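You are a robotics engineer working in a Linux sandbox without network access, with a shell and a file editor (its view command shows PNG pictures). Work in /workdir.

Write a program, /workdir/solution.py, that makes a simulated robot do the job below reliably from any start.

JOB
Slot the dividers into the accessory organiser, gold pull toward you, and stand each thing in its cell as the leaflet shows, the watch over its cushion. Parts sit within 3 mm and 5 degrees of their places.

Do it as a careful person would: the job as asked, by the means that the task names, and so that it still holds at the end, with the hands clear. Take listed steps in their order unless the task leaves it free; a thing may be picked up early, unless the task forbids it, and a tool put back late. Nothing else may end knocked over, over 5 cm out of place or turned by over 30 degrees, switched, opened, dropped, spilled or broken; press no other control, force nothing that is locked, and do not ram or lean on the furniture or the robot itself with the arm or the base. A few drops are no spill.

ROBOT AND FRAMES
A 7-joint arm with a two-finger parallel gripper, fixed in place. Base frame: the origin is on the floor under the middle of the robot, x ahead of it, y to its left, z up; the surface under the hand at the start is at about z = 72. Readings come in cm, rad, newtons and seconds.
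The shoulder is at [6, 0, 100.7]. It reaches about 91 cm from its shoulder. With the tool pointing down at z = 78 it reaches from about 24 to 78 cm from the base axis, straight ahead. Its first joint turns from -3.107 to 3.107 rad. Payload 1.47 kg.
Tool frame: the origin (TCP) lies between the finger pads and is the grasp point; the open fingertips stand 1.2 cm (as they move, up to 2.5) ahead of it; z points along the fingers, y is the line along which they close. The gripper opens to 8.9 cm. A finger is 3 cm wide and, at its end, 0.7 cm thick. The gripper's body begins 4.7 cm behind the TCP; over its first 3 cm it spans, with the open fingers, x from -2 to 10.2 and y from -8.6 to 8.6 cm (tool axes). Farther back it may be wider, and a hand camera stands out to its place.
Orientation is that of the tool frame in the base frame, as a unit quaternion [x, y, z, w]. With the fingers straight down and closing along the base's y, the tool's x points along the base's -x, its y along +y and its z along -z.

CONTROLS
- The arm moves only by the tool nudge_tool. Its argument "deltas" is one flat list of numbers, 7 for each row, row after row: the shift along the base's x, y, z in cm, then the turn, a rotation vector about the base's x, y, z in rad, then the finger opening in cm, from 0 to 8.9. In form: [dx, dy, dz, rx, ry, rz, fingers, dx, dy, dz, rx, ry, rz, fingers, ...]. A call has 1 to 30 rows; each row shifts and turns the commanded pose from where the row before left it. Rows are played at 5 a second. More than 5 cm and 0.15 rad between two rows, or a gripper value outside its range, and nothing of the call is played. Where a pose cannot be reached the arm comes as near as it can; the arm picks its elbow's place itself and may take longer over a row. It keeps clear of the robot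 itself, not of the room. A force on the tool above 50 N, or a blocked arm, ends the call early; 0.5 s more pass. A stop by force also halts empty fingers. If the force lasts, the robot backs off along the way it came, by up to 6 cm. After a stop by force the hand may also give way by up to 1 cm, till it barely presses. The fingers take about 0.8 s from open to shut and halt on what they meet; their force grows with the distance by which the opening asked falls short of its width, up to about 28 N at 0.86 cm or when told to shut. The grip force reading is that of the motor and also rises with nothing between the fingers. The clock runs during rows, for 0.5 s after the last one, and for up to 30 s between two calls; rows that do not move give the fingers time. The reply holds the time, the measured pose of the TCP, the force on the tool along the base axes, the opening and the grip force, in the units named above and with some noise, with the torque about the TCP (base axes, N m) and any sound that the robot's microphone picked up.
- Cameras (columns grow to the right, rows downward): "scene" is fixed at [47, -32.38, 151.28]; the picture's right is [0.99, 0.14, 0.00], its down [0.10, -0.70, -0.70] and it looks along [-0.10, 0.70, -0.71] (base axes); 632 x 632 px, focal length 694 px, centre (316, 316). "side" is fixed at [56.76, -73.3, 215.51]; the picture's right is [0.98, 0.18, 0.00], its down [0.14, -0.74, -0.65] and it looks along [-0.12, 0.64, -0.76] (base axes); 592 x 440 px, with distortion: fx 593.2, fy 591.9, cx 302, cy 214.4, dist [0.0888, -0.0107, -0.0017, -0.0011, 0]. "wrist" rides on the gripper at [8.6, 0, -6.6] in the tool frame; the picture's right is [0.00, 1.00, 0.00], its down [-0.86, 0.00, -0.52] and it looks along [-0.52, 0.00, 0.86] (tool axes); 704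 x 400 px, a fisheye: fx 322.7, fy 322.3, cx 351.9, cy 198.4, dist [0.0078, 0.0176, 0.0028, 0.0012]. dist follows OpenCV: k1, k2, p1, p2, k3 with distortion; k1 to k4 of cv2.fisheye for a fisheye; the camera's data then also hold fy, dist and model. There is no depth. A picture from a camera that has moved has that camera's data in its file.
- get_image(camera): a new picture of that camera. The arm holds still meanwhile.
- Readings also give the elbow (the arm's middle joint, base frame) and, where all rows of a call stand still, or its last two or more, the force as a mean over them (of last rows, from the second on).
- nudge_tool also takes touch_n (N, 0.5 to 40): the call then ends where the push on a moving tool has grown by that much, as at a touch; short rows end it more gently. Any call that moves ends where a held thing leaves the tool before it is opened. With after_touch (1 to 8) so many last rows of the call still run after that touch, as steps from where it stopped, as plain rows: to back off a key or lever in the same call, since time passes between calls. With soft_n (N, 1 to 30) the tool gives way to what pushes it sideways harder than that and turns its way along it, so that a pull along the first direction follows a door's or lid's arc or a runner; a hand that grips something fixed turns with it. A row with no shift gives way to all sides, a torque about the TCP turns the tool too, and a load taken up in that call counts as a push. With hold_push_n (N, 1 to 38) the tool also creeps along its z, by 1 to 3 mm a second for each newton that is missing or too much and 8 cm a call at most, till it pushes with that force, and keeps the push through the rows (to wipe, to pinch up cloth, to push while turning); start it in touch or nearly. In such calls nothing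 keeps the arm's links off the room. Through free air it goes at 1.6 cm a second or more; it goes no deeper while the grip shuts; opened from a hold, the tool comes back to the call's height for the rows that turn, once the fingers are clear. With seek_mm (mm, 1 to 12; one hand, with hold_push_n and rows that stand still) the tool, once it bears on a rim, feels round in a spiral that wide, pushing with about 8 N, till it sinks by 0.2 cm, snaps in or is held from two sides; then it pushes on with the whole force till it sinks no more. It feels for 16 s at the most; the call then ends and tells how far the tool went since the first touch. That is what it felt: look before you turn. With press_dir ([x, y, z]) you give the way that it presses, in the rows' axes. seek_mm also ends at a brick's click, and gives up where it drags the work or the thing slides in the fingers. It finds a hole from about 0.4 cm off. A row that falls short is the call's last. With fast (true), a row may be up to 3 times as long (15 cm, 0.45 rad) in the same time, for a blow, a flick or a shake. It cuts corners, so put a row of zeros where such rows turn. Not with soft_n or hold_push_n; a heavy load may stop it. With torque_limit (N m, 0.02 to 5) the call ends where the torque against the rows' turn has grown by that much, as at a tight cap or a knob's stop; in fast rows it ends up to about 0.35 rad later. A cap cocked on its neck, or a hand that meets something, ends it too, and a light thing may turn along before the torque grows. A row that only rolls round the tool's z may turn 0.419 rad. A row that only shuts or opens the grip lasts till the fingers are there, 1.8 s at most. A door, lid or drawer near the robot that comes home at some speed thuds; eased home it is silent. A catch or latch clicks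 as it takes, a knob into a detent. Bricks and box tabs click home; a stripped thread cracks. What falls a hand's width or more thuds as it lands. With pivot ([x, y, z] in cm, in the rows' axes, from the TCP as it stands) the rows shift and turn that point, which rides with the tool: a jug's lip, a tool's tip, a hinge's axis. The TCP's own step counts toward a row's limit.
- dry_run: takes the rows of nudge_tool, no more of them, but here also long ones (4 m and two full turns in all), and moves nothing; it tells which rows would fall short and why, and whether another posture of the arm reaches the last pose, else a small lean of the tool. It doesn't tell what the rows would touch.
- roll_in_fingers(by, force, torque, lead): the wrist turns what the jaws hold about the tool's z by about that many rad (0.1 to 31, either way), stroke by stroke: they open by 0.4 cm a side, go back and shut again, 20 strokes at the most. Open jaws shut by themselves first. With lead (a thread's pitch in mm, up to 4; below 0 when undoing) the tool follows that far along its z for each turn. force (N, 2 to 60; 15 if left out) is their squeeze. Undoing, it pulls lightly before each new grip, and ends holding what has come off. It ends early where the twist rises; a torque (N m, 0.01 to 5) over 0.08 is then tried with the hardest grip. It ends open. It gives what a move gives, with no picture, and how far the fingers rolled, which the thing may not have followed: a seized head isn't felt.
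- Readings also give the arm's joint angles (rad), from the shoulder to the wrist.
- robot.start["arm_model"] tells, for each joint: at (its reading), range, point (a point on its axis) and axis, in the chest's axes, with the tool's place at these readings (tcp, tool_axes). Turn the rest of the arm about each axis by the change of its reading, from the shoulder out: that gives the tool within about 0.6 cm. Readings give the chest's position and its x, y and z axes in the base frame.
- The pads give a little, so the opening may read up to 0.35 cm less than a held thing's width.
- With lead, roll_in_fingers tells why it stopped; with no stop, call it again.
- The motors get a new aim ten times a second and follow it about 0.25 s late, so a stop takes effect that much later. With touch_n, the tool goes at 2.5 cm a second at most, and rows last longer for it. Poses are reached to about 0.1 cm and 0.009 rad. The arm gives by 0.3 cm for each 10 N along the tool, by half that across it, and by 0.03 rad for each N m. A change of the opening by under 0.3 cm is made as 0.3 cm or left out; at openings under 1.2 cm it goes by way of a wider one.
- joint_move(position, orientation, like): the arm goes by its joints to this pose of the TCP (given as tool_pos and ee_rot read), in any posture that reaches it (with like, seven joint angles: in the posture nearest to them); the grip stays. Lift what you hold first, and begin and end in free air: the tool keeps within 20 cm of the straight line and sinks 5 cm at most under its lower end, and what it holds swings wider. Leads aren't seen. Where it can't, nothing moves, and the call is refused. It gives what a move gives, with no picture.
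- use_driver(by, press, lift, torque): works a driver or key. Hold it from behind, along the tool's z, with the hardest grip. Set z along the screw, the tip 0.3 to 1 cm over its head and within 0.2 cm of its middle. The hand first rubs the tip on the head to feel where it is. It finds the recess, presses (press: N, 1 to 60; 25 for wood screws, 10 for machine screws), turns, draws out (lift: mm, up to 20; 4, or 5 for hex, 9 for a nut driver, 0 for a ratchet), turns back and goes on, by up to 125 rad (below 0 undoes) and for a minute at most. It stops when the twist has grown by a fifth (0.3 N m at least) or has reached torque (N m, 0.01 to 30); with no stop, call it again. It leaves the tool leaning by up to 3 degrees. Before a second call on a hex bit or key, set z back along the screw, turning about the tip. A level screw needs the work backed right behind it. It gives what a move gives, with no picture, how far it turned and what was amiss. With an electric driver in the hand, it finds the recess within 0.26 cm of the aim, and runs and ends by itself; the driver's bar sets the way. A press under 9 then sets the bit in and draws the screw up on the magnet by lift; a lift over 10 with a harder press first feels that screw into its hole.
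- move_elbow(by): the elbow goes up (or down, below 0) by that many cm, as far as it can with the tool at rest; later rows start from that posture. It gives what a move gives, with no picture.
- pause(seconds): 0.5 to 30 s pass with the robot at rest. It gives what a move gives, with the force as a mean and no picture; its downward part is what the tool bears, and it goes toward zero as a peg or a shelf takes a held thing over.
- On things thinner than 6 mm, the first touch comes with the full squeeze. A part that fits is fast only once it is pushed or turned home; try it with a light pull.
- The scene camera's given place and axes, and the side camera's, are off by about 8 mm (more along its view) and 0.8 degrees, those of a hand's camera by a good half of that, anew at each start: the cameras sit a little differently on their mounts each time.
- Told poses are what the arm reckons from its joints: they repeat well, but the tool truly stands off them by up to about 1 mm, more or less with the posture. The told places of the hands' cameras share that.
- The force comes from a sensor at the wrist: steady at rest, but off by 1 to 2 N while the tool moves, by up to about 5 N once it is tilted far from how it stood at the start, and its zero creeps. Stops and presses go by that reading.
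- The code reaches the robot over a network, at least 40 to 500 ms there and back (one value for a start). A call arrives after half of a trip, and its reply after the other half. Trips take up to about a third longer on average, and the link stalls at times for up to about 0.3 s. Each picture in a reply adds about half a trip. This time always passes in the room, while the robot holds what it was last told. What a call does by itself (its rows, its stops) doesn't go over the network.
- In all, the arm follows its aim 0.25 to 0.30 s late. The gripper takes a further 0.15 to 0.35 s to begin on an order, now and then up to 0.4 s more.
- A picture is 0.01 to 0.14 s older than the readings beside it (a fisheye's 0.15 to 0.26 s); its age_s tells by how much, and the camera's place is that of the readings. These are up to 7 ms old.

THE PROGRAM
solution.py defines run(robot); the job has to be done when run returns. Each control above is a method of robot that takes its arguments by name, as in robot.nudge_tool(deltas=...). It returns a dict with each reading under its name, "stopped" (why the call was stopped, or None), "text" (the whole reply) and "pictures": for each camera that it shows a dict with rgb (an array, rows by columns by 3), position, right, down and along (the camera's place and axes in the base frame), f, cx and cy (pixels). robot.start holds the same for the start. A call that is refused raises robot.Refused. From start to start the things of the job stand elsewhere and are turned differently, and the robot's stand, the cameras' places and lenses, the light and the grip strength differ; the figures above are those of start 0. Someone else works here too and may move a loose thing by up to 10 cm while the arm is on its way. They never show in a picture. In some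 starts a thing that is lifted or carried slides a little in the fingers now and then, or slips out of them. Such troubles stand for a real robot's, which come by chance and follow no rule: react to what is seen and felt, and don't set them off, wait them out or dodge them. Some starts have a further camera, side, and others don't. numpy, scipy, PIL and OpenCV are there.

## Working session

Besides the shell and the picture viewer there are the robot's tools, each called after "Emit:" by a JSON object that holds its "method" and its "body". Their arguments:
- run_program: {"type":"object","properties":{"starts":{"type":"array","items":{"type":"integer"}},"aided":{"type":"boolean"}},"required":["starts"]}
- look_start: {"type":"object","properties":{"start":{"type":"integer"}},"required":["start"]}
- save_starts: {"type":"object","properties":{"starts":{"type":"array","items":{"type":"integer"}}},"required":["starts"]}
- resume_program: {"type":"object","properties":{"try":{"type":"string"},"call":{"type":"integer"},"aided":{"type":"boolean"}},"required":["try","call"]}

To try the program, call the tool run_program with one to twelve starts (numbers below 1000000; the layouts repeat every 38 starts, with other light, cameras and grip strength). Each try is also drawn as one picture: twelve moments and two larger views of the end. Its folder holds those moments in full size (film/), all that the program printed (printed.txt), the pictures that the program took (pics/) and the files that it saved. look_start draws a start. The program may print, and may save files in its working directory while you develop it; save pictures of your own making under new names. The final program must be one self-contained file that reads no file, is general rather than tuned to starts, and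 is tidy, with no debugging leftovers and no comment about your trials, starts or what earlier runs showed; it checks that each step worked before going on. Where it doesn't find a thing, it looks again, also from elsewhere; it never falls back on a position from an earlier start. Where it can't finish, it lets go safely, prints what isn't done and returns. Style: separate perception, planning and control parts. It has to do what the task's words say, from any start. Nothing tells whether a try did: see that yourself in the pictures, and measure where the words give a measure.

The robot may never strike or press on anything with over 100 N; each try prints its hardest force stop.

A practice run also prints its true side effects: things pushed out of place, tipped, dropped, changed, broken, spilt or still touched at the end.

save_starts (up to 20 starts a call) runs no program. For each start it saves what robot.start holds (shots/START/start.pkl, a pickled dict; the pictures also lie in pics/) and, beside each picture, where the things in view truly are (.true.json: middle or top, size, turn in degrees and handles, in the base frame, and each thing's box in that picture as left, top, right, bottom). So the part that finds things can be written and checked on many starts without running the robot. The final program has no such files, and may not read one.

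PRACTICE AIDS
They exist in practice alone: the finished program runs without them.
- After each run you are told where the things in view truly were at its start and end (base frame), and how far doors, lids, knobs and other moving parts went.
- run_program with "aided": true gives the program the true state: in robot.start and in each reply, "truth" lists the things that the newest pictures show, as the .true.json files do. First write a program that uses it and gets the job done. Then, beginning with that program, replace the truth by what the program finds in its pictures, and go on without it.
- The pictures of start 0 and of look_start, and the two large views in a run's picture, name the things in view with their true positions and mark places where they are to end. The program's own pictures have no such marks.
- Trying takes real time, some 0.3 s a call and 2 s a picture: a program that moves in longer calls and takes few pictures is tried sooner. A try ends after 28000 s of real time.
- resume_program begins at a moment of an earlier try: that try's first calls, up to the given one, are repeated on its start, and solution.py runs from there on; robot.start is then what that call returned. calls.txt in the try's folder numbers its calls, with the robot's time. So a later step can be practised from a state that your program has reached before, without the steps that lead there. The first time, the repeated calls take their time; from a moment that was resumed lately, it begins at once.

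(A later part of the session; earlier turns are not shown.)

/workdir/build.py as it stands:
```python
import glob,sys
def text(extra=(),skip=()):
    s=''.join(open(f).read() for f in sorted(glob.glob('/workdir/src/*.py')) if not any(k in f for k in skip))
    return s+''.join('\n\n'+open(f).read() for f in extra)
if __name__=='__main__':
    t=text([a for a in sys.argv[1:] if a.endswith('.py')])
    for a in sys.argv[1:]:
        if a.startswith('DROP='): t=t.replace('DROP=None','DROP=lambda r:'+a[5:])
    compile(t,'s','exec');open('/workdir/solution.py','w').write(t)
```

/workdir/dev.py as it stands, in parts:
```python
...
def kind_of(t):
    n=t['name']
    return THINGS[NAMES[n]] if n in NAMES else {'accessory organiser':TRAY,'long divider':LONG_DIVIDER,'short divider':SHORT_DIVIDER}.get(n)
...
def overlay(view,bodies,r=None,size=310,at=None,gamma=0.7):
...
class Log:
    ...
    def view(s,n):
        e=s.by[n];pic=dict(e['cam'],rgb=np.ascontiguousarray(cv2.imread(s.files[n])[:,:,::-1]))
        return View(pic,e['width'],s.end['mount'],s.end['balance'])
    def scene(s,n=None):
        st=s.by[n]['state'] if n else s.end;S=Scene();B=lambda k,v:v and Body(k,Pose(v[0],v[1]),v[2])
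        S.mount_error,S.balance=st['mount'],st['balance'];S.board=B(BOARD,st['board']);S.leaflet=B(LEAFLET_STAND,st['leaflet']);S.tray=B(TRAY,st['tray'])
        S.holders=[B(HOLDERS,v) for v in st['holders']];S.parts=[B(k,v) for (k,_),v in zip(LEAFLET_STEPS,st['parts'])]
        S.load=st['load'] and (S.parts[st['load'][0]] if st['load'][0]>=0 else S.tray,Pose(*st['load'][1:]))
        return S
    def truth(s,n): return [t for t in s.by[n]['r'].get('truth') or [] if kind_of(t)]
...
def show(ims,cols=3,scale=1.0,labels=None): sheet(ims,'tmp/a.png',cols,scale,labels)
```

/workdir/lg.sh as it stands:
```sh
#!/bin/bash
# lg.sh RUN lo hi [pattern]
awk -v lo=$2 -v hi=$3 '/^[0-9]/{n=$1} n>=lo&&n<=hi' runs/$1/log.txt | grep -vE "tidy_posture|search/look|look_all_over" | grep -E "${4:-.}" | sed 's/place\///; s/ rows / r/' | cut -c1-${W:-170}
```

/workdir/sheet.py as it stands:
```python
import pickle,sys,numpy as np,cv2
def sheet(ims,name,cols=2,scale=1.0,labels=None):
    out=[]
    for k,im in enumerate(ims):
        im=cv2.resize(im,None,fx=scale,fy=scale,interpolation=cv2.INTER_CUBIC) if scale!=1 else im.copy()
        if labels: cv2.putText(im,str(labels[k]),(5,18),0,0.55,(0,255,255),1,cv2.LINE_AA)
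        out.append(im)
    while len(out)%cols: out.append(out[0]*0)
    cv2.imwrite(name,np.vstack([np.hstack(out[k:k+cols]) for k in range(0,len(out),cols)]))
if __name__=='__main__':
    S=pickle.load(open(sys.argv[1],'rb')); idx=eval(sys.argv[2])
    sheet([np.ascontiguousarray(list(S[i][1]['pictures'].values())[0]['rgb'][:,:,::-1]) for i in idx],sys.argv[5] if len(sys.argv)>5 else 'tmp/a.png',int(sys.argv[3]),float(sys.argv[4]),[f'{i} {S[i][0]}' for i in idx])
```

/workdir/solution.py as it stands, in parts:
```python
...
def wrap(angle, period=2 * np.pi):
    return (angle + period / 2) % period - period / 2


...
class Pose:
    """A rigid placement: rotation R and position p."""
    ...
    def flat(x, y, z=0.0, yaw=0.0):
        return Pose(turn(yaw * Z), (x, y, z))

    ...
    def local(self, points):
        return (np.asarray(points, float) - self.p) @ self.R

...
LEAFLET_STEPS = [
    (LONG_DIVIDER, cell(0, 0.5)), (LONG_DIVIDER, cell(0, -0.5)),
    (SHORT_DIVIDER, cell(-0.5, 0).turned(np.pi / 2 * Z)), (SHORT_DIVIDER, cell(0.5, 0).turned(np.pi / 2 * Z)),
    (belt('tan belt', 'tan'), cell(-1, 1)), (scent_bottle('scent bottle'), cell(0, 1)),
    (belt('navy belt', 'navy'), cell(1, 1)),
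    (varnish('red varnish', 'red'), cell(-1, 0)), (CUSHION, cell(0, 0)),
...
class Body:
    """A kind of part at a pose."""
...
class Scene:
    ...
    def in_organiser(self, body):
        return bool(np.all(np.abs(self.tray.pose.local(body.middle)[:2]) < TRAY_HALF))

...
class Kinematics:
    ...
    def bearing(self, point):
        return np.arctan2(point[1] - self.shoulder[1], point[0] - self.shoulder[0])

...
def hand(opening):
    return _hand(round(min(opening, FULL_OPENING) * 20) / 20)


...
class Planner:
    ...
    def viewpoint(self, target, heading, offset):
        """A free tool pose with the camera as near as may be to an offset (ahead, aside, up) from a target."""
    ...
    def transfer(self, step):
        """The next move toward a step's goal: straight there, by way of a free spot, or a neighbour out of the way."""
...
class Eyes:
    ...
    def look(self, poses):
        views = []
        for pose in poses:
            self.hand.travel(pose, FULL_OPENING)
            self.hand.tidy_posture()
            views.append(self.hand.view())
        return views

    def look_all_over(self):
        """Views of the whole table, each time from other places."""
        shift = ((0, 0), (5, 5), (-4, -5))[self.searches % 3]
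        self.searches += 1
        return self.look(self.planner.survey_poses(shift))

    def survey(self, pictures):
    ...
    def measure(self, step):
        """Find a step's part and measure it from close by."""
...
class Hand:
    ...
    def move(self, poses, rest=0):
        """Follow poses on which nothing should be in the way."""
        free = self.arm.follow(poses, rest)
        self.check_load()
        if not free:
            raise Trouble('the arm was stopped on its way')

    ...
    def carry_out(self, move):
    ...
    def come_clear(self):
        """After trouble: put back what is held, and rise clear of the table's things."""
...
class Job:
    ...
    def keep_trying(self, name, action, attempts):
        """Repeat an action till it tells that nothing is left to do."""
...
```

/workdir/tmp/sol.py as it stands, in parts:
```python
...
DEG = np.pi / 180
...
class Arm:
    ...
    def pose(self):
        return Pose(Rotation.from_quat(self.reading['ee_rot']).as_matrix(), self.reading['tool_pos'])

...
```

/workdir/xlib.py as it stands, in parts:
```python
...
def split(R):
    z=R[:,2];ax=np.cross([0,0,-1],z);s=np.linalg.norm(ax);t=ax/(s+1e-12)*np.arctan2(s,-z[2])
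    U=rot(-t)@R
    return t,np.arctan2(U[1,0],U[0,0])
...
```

View /workdir/runs/015_start100/film.png

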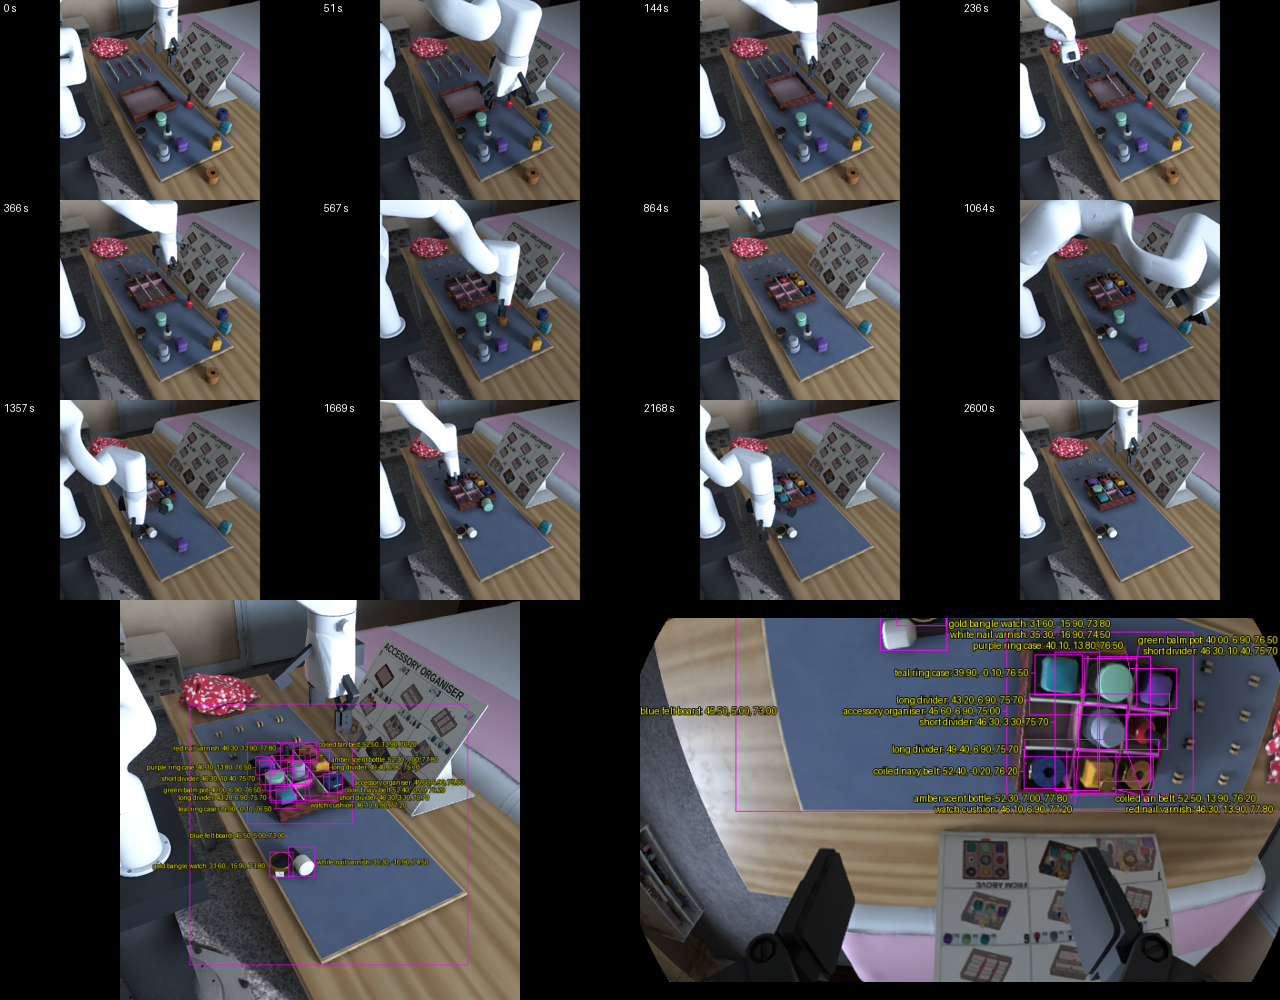

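```bash
cd /workdir; W=200 ./lg.sh 015_start101 205 300 "#|take" | grep -v "refit organiser" | head -50; echo; W=200 ./lg.sh 015_start101 905 930 "#"; echo;  W=200 ./lg.sh 015_start102 378 640 "#|lower" | grep -v "refit organiser" | head -70
```

```text
205 374s take/grip r1 p 64.07 23.55 77.93 F 0.0 -0.2 0.2 M -0.03 -0.01 0.00 w 3.80 g 25 
    # INJECT scent bottle row 13 of 17
    # lose scent bottle (0.0s)
    # TROUBLE ('it slipped out of the fingers',)
    # search 0.87 1.01 1.00 0.87 0.89 0.95 0.83 1.08 0.97 0.95 0.90 0.93 0.88 1.05 1.02 (1.4s)
    # refit scent bottle True score 0.70 mid [34.07, 45.19, 77.2] yaw 133.1 tilt 67.0 (0.4s)
    # in_place 5 False off [-0.84, 0.17, -0.55] angle 67.0 (0.0s)
    # transfer scent bottle final False cost 6.4 grasp [-1.94, 0.0, 4.42] [lee 0.06 open 6.00 lean 8 p [33.99, 45.11, 79.3]] [lee 1.06 open 6.00 lean 60 p [47.43, 1.94, 77.22]] (2.7s)
255 451s take/travel r12 p 33.44 45.37 83.32 F 0.2 -0.1 -0.3 M 0.00 0.03 0.00 w 8.88 g 0 
257 452s take/grip r1 p 33.44 45.36 83.31 F 0.4 0.3 -0.1 M -0.05 0.06 0.00 w 6.00 g 0 
258 453s take/feel r1 p 33.50 45.23 83.31 F 0.4 0.6 -0.2 M -0.08 0.06 -0.01 w 6.00 g 0 
259 456s take/feel r14 p 33.98 45.14 79.67 F 0.4 0.1 1.9 M -0.12 0.07 0.00 w 6.00 g 1 STOP 14
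260 457s take/go r2 p 33.50 45.29 83.26 F 0.1 0.3 -0.5 M -0.04 0.02 -0.01 w 6.00 g 0 
    # TROUBLE ('the fingers met something',)
    # refit scent bottle True score 0.68 mid [34.09, 45.18, 77.1] yaw 132.6 tilt 67.4 (0.3s)
    # in_place 5 False off [-0.81, 0.15, -0.63] angle 67.5 (0.0s)
    # transfer scent bottle final False cost 7.0 grasp [-1.94, 0.0, 4.87] [lee 0.04 open 6.00 lean 8 p [33.7, 45.39, 79.38]] [lee 1.10 open 6.00 lean 60 p [47.43, 1.94, 77.67]] (2.6s)
272 476s take/travel r12 p 33.11 45.50 83.36 F 0.3 0.6 -0.1 M -0.08 0.04 -0.02 w 8.88 g 0 
274 477s take/grip r1 p 33.14 45.54 83.39 F 0.0 0.3 -0.2 M -0.04 0.00 -0.01 w 6.00 g 0 
275 478s take/feel r1 p 33.14 45.54 83.39 F 0.3 0.3 0.0 M -0.03 0.04 -0.01 w 6.00 g 0 
276 481s take/feel r14 p 33.70 45.48 79.67 F -0.2 0.0 0.9 M -0.07 0.04 -0.01 w 6.00 g 0 STOP 14
277 482s take/go r2 p 33.18 45.56 83.33 F 0.2 0.6 -0.3 M -0.09 0.03 -0.02 w 6.00 g 0 
    # TROUBLE ('the fingers met something',)
    # refit scent bottle True score 0.69 mid [34.08, 45.21, 77.21] yaw 132.9 tilt 67.1 (0.3s)
    # in_place 5 False off [-0.83, 0.17, -0.55] angle 67.1 (0.0s)
    # transfer scent bottle final False cost 6.5 grasp [-1.94, 0.0, 4.42] [lee 0.03 open 6.00 lean 8 p [34.0, 45.12, 79.31]] [lee 1.06 open 6.00 lean 60 p [47.43, 1.94, 77.22]] (2.6s)
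289 501s take/travel r12 p 33.55 45.40 83.31 F -0.1 0.3 -0.1 M -0.03 -0.01 -0.01 w 8.88 g 0 
291 502s take/grip r1 p 33.55 45.39 83.31 F 0.0 0.4 -0.2 M -0.05 0.00 -0.02 w 6.00 g 0 
292 503s take/feel r1 p 33.52 45.28 83.30 F -0.1 0.2 -0.4 M -0.04 -0.01 -0.01 w 6.00 g 0 
293 507s take/feel r14 p 34.03 45.20 79.69 F 0.4 0.6 0.5 M -0.11 0.09 -0.02 w 6.00 g 0 STOP 14
294 508s take/go r2 p 33.39 45.33 83.26 F 0.1 0.5 -0.2 M -0.06 0.02 -0.01 w 6.00 g 0 
    # TROUBLE ('the fingers met something',)

    # refit organiser True score 0.78 mid [30.22, 40.07, 74.93] yaw -44.2 tilt 0.0 (0.1s)
    # refit scent bottle True score 0.68 mid [34.5, 44.63, 77.83] yaw 136.7 tilt 0.0 (0.4s)
    # in_place 5 True off [-0.11, 0.05, 0.13] angle 0.8 (0.0s)
    # refit organiser True score 0.79 mid [30.22, 40.07, 74.94] yaw -44.1 tilt 0.0 (0.2s)
    # refit long divider True score 1.08 mid [32.45, 42.37, 75.87] yaw 135.9 tilt 2.8 (0.1s)
    # refit long divider True score 0.86 mid [28.09, 37.76, 75.68] yaw 135.8 tilt 1.7 (0.1s)
    # refit short divider True score 0.97 mid [27.65, 42.64, 75.95] yaw -134.2 tilt 6.7 (0.1s)
    # refit short divider True score 0.77 mid [32.84, 37.76, 75.93] yaw -134.1 tilt 0.7 (0.1s)
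    # refit tan belt True score 0.89 mid [29.45, 49.36, 76.22] yaw -44.5 tilt 0.0 (0.2s)
    # refit scent bottle True score 0.69 mid [34.48, 44.66, 77.83] yaw 135.0 tilt 0.0 (0.1s)
    # refit navy belt True score 1.03 mid [39.6, 39.67, 76.3] yaw -43.5 tilt 0.0 (0.2s)
    # refit red varnish True score 0.66 mid [25.22, 45.04, 77.85] yaw -58.7 tilt 0.0 (0.1s)
    # refit watch cushion True score 1.21 mid [30.26, 40.03, 77.24] yaw 0.8 tilt 0.0 (0.1s)
    # refit white varnish True score 0.78 mid [35.33, 35.29, 77.86] yaw -134.4 tilt 0.0 (0.1s)
    # refit purple ring case True score 0.61 mid [20.87, 40.51, 76.52] yaw -46.1 tilt 0.0 (0.1s)
    # refit balm pot True score 0.75 mid [25.99, 35.55, 76.4] yaw 75.5 tilt 0.0 (0.1s)
    # refit teal ring case True score 0.76 mid [31.03, 30.67, 76.43] yaw -42.9 tilt 0.0 (0.1s)
    # refit watch True score 0.91 mid [30.33, 40.22, 78.42] yaw -46.4 tilt 0.0 (0.1s)
    # refit organiser True score 0.81 mid [30.22, 40.07, 74.95] yaw -44.1 tilt 0.0 (0.1s)
    # refit organiser True score 0.79 mid [30.22, 40.05, 74.93] yaw -44.2 tilt 0.0 (0.2s)
    # refit short divider True score 0.96 mid [27.68, 42.64, 75.85] yaw -134.2 tilt 6.3 (0.1s)
    # in_place 2 False off [0.08, 0.13, 0.24] angle 6.3 (0.0s)
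    # TROUBLE ('there is no way to move it',)

    # INJECT scent bottle row 7 of 21
    # lose scent bottle (0.0s)
    # TROUBLE ('it slipped out of the fingers',)
    # refit purple ring case False score 0.98 mid [60.9, -17.67, 75.27] yaw -90.3 tilt 0.0 (0.0s)
    # lose purple ring case (0.0s)
    # search 0.82 1.05 1.06 0.99 1.00 1.16 0.83 1.07 0.96 0.92 0.84 0.95 0.86 1.02 1.07 (3.2s)
    # refit scent bottle True score 0.62 mid [64.51, -17.54, 74.41] yaw -69.9 tilt 98.0 (0.3s)
    # transfer purple ring case final False cost 0.0 grasp [0.0, 0.0, 3.87] [lee 0.84 open 6.20 lean 0 p [59.32, -19.86, 76.88]] [lee 1.10 open 6.20 lean 0 p [51.46, -17.24, 76.73]] (6.2s)
    # INJECT purple ring case row 2 of 10
    # lose purple ring case (0.0s)
    # TROUBLE ('it slipped out of the fingers',)
    # refit scent bottle True score 0.64 mid [64.53, -17.47, 74.44] yaw -68.6 tilt 97.1 (0.3s)
    # transfer scent bottle final False cost 3.2 grasp [-1.37, 0.0, 0.6] [lee 0.25 open 4.50 lean 13 p [63.33, -14.93, 76.16]] [lee 1.10 open 6.00 lean 18 p [57.34, -24.01, 76.13]] (2.8s)
473 822s lower/feel r25 p 57.49 -23.90 80.22 F 0.0 1.6 1.4 M -0.29 0.04 -0.03 w 3.81 g 19 STOP 18
474 824s lower/check_load r3 p 57.48 -23.90 80.22 F 0.2 1.6 1.3 M -0.28 0.05 -0.02 w 3.81 g 19 
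    # TROUBLE ('something is in the way at its place',)
477 836s come_clear/lower/feel r27 p 63.15 -14.88 77.67 F -0.1 0.6 -0.1 M -0.03 0.00 0.00 w 3.81 g 19 
478 841s come_clear/lower/feel r22 p 63.20 -14.89 76.14 F 0.4 0.2 1.4 M 0.00 0.00 0.01 w 3.81 g 18 STOP 19
479 842s come_clear/lower/check_load r3 p 63.20 -14.89 76.14 F 0.6 0.3 1.2 M -0.01 -0.01 0.02 w 3.81 g 18 
    # refit scent bottle True score 0.70 mid [64.57, -17.36, 74.49] yaw -67.1 tilt 98.1 (0.3s)
    # transfer scent bottle final False cost 3.1 grasp [-1.43, 0.0, 0.9] [lee 0.20 open 4.50 lean 7 p [63.49, -15.13, 76.28]] [lee 1.10 open 6.00 lean 6 p [57.45, -23.73, 76.19]] (2.6s)
508 897s lower/feel r25 p 57.51 -23.88 80.41 F -0.5 1.1 1.5 M -0.18 0.00 0.00 w 3.81 g 20 STOP 18
509 898s lower/check_load r3 p 57.41 -23.83 80.40 F -0.4 1.4 1.2 M -0.22 -0.01 -0.01 w 3.81 g 20 
    # TROUBLE ('something is in the way at its place',)
513 914s come_clear/lower/feel r27 p 63.38 -15.15 77.54 F -0.3 0.9 -0.1 M -0.10 -0.04 0.01 w 3.81 g 19 
514 918s come_clear/lower/feel r21 p 63.40 -15.14 76.30 F -0.4 1.0 1.5 M -0.14 -0.05 0.00 w 3.81 g 19 STOP 16
515 919s come_clear/lower/check_load r3 p 63.40 -15.14 76.30 F -0.3 0.9 1.3 M -0.14 -0.06 0.01 w 3.81 g 19 
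    # refit scent bottle True score 0.67 mid [64.62, -17.35, 74.38] yaw -67.5 tilt 98.0 (0.3s)
    # transfer scent bottle final False cost 3.4 grasp [-1.37, 0.0, 0.6] [lee 0.20 open 4.20 lean 13 p [63.38, -14.86, 76.14]] [lee 1.10 open 6.00 lean 18 p [57.34, -24.01, 76.13]] (2.8s)
543 969s lower/feel r25 p 57.27 -24.05 80.30 F -0.6 1.8 1.7 M -0.31 0.01 -0.04 w 3.81 g 18 STOP 18
544 971s lower/check_load r3 p 57.28 -24.04 80.30 F -0.5 1.7 1.2 M -0.32 -0.01 -0.05 w 3.81 g 18 
    # TROUBLE ('something is in the way at its place',)
547 983s come_clear/lower/feel r28 p 63.38 -14.86 77.66 F -0.5 0.7 0.4 M -0.03 -0.05 0.02 w 3.81 g 19 
548 988s come_clear/lower/feel r22 p 63.44 -14.83 76.16 F -0.2 0.5 1.6 M -0.06 -0.02 0.01 w 3.81 g 18 STOP 19
549 989s come_clear/lower/check_load r3 p 63.44 -14.83 76.16 F 0.0 0.5 1.4 M -0.05 -0.02 0.00 w 3.81 g 19 
    # refit scent bottle True score 0.67 mid [64.72, -17.32, 74.32] yaw -68.0 tilt 98.5 (0.3s)
    # transfer white varnish final False cost 0.0 grasp [0.0, 0.0, 7.09] [lee 1.10 open 3.80 lean 0 p [58.84, -9.79, 80.11]] [lee 1.10 open 3.80 lean 0 p [53.45, -12.24, 79.95]] (7.7s)
577 1040s lower/feel r26 p 53.46 -12.26 81.40 F -0.5 1.3 0.6 M -0.19 -0.07 -0.01 w 1.61 g 20 
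578 1044s lower/feel r21 p 53.45 -12.28 80.04 F -0.3 1.3 1.4 M -0.19 -0.10 -0.01 w 1.61 g 20 STOP 17
579 1045s lower/check_load r3 p 53.45 -12.28 80.04 F -0.4 1.2 1.4 M -0.17 -0.10 -0.01 w 1.61 g 20 
    # refit scent bottle True score 0.67 mid [64.74, -17.33, 74.42] yaw -68.1 tilt 97.3 (0.3s)
    # transfer scent bottle final False cost 4.3 grasp [-1.25, 0.0, 0.33] [lee 0.20 open 4.20 lean 24 p [63.33, -14.58, 76.06]] [lee 1.10 open 6.00 lean 30 p [57.23, -24.26, 76.01]] (2.9s)
599 1087s lower/feel r26 p 57.13 -24.17 80.25 F -0.3 2.3 1.7 M -0.38 0.04 -0.07 w 3.85 g 20 STOP 18
600 1088s lower/check_load r3 p 57.13 -24.17 80.25 F -0.2 2.4 1.3 M -0.39 0.04 -0.07 w 3.81 g 20 
    # TROUBLE ('something is in the way at its place',)
604 1104s come_clear/lower/feel r27 p 63.30 -14.58 77.51 F -0.1 0.1 0.5 M 0.11 0.01 0.00 w 3.81 g 19 
605 1108s come_clear/lower/feel r21 p 63.31 -14.52 76.06 F -0.3 0.1 1.6 M 0.07 -0.05 0.02 w 3.81 g 19 STOP 17
606 1110s come_clear/lower/check_load r3 p 63.31 -14.52 76.06 F -0.1 0.1 1.6 M 0.10 -0.06 0.03 w 3.81 g 20 
    # refit scent bottle True score 0.66 mid [64.81, -17.3, 74.36] yaw -67.7 tilt 97.7 (0.3s)
    # TROUBLE ('there is no way to move it',)
    # refit navy belt True score 1.17 mid [33.64, -33.24, 75.05] yaw 8.2 tilt 0.0 (0.4s)
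    # transfer navy belt final True cost 1.4 grasp [0.0, 0.0, 5.44] [lee 1.10 open 7.20 lean 0 p [33.64, -33.24, 78.49]] [lee 0.68 open 7.20 lean 0 p [52.34, 0.63, 79.75]] (3.1s)
```

```bash
cd /workdir; cat dev.py; cat resume.py; cat ed.py
```

```text
import build,pickle,sys,time,types
open('/workdir/tmp/sol.py','w').write(build.text());sys.path.insert(0,'/workdir/tmp')
import sol
from sol import *
from sheet import sheet
np.set_printoptions(precision=2,suppress=True,linewidth=200)
NAMES={'coiled tan belt':0,'amber scent bottle':1,'coiled navy belt':2,'red nail varnish':3,'watch cushion':4,'white nail varnish':5,'purple ring case':6,'green balm pot':7,'teal ring case':8,'gold bangle watch':9}
THINGS=[k for k,_ in LEAFLET_STEPS[4:]]
def kind_of(t):
    n=t['name']
    return THINGS[NAMES[n]] if n in NAMES else {'accessory organiser':TRAY,'long divider':LONG_DIVIDER,'short divider':SHORT_DIVIDER}.get(n)
def true_body(t,kind=None):
    k=kind or kind_of(t);R=turn(t['yaw']*DEG*Z)
    off={'organiser':-0.65,'watch':-0.25}.get(k.name,0)
    return Body(k,Pose(R,np.array(t['centre'])-R@(k.middle+off*Y)))
def overlay(view,bodies,r=None,size=310,at=None,gamma=0.7):
    im=(255*(view.rgb[:,:,::-1]/255.)**gamma).astype('u1')
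    if r:
        c=view.project(bodies[0].middle if at is None else at);s=size/(2*r);o=c-r
        im=cv2.warpAffine(im,np.array([[s,0,-o[0]*s],[0,s,-o[1]*s]]),(size,size),flags=cv2.INTER_CUBIC)
    else:
        s=size;o=np.zeros(2);im=cv2.warpAffine(im,np.array([[s,0,0],[0,s,0.]]),(int(im.shape[1]*s),int(im.shape[0]*s)),flags=cv2.INTER_CUBIC)
    for b in bodies:
        p,_,so,_,_=outline(b.kind,b.pose.local(view.eye),4/322)
        uv=view.project(b.pose.apply(p))
        for q,k,ok in zip(uv,so,view.sees(uv)):
            if ok: cv2.circle(im,((q-o)*s*16).astype(int),14,(0,255,0) if k>=0 else (255,255,0),-1,cv2.LINE_AA,4)
    return im
import os,glob
def survey(run):
    S=pickle.load(open(run+'/survey.pkl','rb'))
    V=[View(s['pic'],s['width']) for s in S['shots']]
    f=run+'/cal.pkl'
    if not os.path.exists(f): pickle.dump(calibrate_mount(V),open(f,'wb'))
    e,cloud=pickle.load(open(f,'rb'))
    for v in V: v.correct(e,np.zeros(3))
    T={}
    for s in S['shots']:
        for t in s['truth'] or []: T[(t['name'],tuple(t['centre']))]=t
    return S['start'],V,cloud,list(T.values()),e
def true_board(T):
    D=[t for t in T if 'divider' in t['name']];yaw=D[0]['yaw']*DEG
    c=np.mean([d['centre'][:2] for d in D],0)+28*np.array([np.cos(yaw),np.sin(yaw)])
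    return Pose.flat(*c,72.9,yaw)
def ortho(V,frame,half,pitch):
    P=Plan(frame,half,pitch);A=[]
    for v in V:
        c,ok=P.look_up(v,v.rgb.astype('f4'));c[~ok]=np.nan;A.append(c)
    return np.nan_to_num(np.nanmedian(A,0))[::-1,:,::-1].astype('u1').copy()
def prepared(run):
    st,V,cloud,T,e=survey(run)
    kinds={k.name:k for k in [TRAY]+[k for k,_ in LEAFLET_STEPS]}
    truth=[Body(kinds[n],Pose(R,p)) for n,R,p in pickle.load(open(run+'/bodies.pkl','rb'))]
    for t in T:
        if kind_of(t) and t['tilt']<2:
            o=true_body(t);k=np.argmin([np.linalg.norm(x.middle-o.middle) for x in truth]);truth[k]=o
    B=Body(BOARD,true_board(T));bal=felt_colour(V,B)
    for v in V: v.correct(e,bal)
    B=fit_body(B,V,freedom_of(B,0.7,0.3,0,0.015))
    return st,V,cloud,truth,B
def err(b,o):
    k=b.kind;d=np.linalg.norm(b.middle-o.middle)
    tilt=np.arccos(np.clip(b.pose.R[:,2]@o.pose.R[:,2],-1,1))/DEG
    sp=0 if not k.symmetry or o.pose.tilt>0.1 else wrap((o.pose.inv()@b.pose).yaw,2*np.pi/(1 if k is TRAY else k.symmetry))/DEG
    return d,tilt,sp
RUNS=[r for r in sorted(glob.glob('runs/*_start*')) if os.path.exists(r+'/bodies.pkl')]
class Log:
    def __init__(s,run):
        run=run if run.startswith('runs') else 'runs/'+run
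        s.run=run;D=pickle.load(open(run+'/log.pkl','rb'));s.log=D['log'];s.start=D['start'];s.end=D['state']
        s.pics=[e for e in s.log if e['name']=='get_image'];s.by={e['n']:e for e in s.log}
        s.files={int(os.path.basename(f).split('_')[0]):f for f in glob.glob(run+'/pics/*_wrist.*g')}
        ks=sorted(k for k in s.files if k>0)[-len(s.pics):];s.files={e['n']:s.files[k] for e,k in zip(s.pics,ks)}
    def view(s,n):
        e=s.by[n];pic=dict(e['cam'],rgb=np.ascontiguousarray(cv2.imread(s.files[n])[:,:,::-1]))
        return View(pic,e['width'],s.end['mount'],s.end['balance'])
    def scene(s,n=None):
        st=s.by[n]['state'] if n else s.end;S=Scene();B=lambda k,v:v and Body(k,Pose(v[0],v[1]),v[2])
        S.mount_error,S.balance=st['mount'],st['balance'];S.board=B(BOARD,st['board']);S.leaflet=B(LEAFLET_STAND,st['leaflet']);S.tray=B(TRAY,st['tray'])
        S.holders=[B(HOLDERS,v) for v in st['holders']];S.parts=[B(k,v) for (k,_),v in zip(LEAFLET_STEPS,st['parts'])]
        S.load=st['load'] and (S.parts[st['load'][0]] if st['load'][0]>=0 else S.tray,Pose(*st['load'][1:]))
        return S
    def truth(s,n): return [t for t in s.by[n]['r'].get('truth') or [] if kind_of(t)]
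    def where(s,pat): return [e['n'] for e in s.pics if pat in e['where']]
def show(ims,cols=3,scale=1.0,labels=None): sheet(ims,'tmp/a.png',cols,scale,labels)
"""resume.py RUN N [experiment.py]: build solution.py to go on from call N of a run"""
import sys,pickle,base64,build
run,n=sys.argv[1],int(sys.argv[2])
D=pickle.load(open(f'runs/{run}/log.pkl','rb'))
e=[e for e in D['log'] if e['n']==n][0];assert e['name']!='get_image'
pics=[p for p in D['log'] if 'state' in p]
st=dict(min(pics,key=lambda p:abs(p['n']-n-0.6))['state'])
st['asked']=[x for x in D['log'] if x['n']<=n and 'deltas' in x['kw']][-1]['kw']['deltas'][-1]
st['start']={k:v for k,v in D['start'].items() if k not in('pictures','truth','text')};st['n']=n
t=build.text()+'\n'+open('dbg.py').read().replace('RESUME=None',f'RESUME={base64.b64encode(pickle.dumps(st))!r}')
if len(sys.argv)>3: t+='\n'+open(sys.argv[3]).read()
open('solution.py','w').write(t);print(e['where'],'load',st['load'] and st['load'][0])
def sub(f,a,b,n=1):
    f=f if '.' in f else [p for p in __import__('glob').glob('/workdir/src/*.py') if p.split('/')[-1].startswith(f)][0]
    s=open(f).read();assert a in s,(f,a);open(f,'w').write(s.replace(a,b,n))
def between(f,a,b,new):
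    f=f if '.' in f else [p for p in __import__('glob').glob('/workdir/src/*.py') if p.split('/')[-1].startswith(f)][0]
    s=open(f).read();i=s.index(a);j=s.index(b,i+1) if b else len(s);open(f,'w').write(s[:i]+new+s[j:])
```

```bash
cd /workdir; cat > v5.py <<'E'
"""v5.py RUN:n:step ... crops around a part with the scene's fit (state after that picture)"""
from dev import *
ims=[];Ls={}
for a in sys.argv[1:]:
    run,n,k,*r=a.split(':');L=Ls.setdefault(run,None) or Log(run);Ls[run]=L
    ns=[e['n'] for e in L.pics];i=next(i for i,x in enumerate(ns) if x>=int(n));v=L.view(ns[i]);k=int(k)
    b=next((S.parts[k] for S in (L.scene(m) for m in ns[i+1:]) if S.parts[k]),None)
    ims+=[overlay(v,[],int(r[0]) if r else 110,400,b.middle),overlay(v,[b],int(r[0]) if r else 110,400)]
    print(ns[i],L.by[ns[i]]['where'],b.middle,b.pose.tilt/DEG,[(t['centre'],t['yaw'],t['tilt']) for t in L.truth(ns[i]) if kind_of(t) is b.kind])
show(ims,4)
E
python3 v5.py 015_start101:252:5 015_start101:254:5 015_start102:436:5 015_start102:438:5 015_start100:466:9 015_start100:818:13
```

```text
252 place/measure/look [34.11 45.25 77.26] 67.59836302293111 [([34.2, 45.2, 77.3], 136.0, 67)]
254 place/measure/look [34.07 45.19 77.2 ] 66.96986559071168 [([34.2, 45.2, 77.3], 136.0, 67)]
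436 place/measure/look [ 64.51 -17.54  74.41] 98.01863897774673 [([64.5, -17.7, 74.3], -150.0, 96)]
438 place/take [ 64.51 -17.54  74.41] 98.01863897774673 [([64.5, -17.7, 74.3], -150.0, 96)]
469 place [ 40.51 -23.09  76.44] 0.0 [([40.6, -23.0, 76.5], -173.0, 0)]
818 place/take [ 31.59 -16.08  73.95] 0.0 [([31.6, -16.2, 73.8], -30.0, 0)]
```

View /workdir/tmp/a.png

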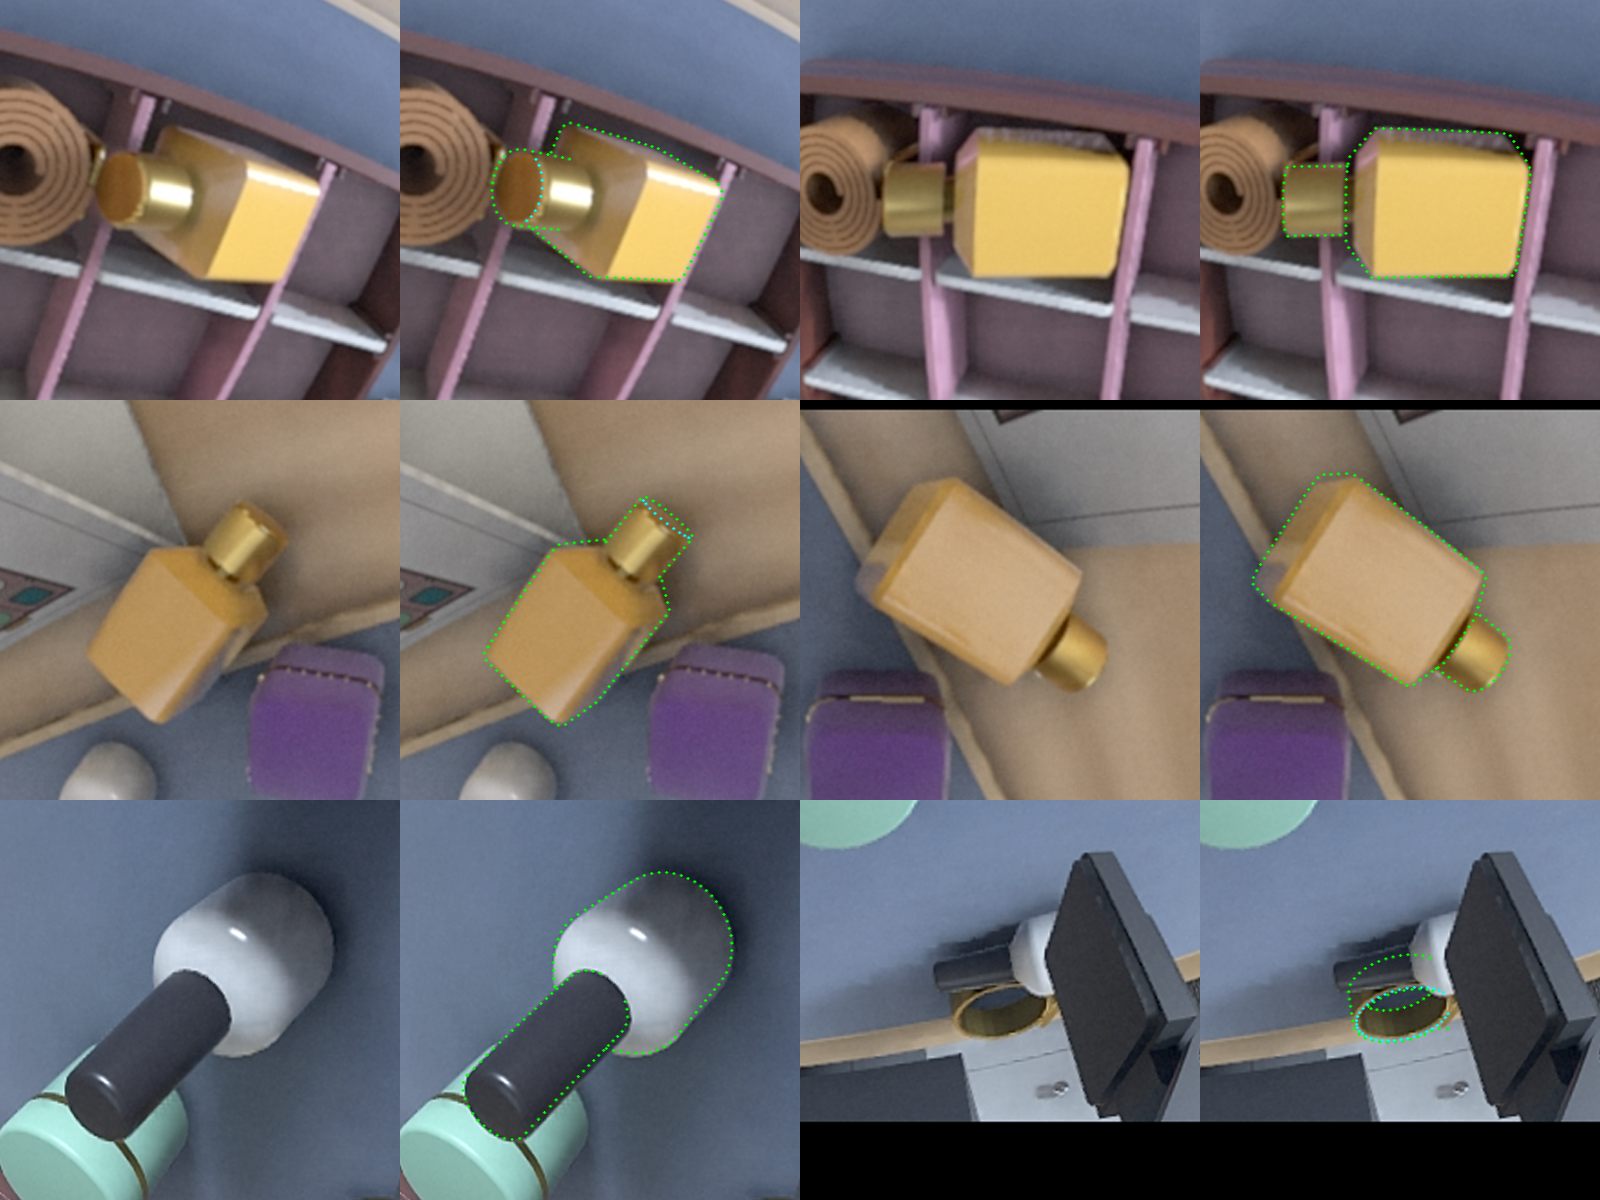

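```bash
cd /workdir; cat > e2.py <<'E'
def experiment(job,spy):
    S=job.scene; job.eyes.survey(job.start['pictures']); job.keep_trying('tray',job.face_organiser,6)
    steps=[0,1,2,3]
    if spy.rng.random()<0.4:
        for k in (0,1): job.keep_trying('long',partial(job.place,k),4)
        steps=[2,3]
    for k in steps:
        try:
            job.eyes.measure(k); move=job.planner.transfer(k)
            if not move or S.in_organiser(move.body) or move.body.pose.tilt>0.2: continue
            spy.todrop=[k]; job.hand.carry_out(move)
        except Trouble as t: print(t)
        job.hand.come_clear()
        S.parts[k]=None
        job.eyes.look_all_over()
        T={}
        for e in spy.log[-40:]:
            for t in e['r'].get('truth') or []:
                if 'divider' in t['name']: T[tuple(t['centre'])]=t
        known=[b.middle for b in S.parts[:4] if b]+getattr(job,'fallen',[])
        for t in T.values():
            c=np.array(t['centre'])
            if all(np.linalg.norm(c-m)>0.8 for m in known):
                print(t['name'],np.round(S.tray.pose.local(c),1),'yaw',round(wrap(t['yaw']*DEG-S.tray.pose.yaw)/DEG),'tilt',t['tilt']); job.fallen=getattr(job,'fallen',[])+[c]
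                b=Body(LEAFLET_STEPS[k][0],Pose.flat(*(c-1.5*Z),t['yaw']*DEG)); out=job.planner.kinematics.bearing(c); h=out+wrap(b.pose.yaw+np.pi/2-out,np.pi)
                closeup(job,[job.planner.viewpoint(c,h,np.array(o,float)) for o in ((10,6,19),(-8,-6,19),(10,-6,19),(-8,6,19))])
def closeup(job,poses): job.eyes.look([p for p in poses if p])
E
python3 build.py dbg.py e2.py "DROP=[]" && grep -n "DROP" solution.py
```

```text
1953:            if DROP and name=='nudge_tool' and L and w=='place/travel' and s.dropping(L):
1980:DROP=lambda r:[]
1997:    spy.todrop=list(DROP(spy.rng)) if DROP else []
```

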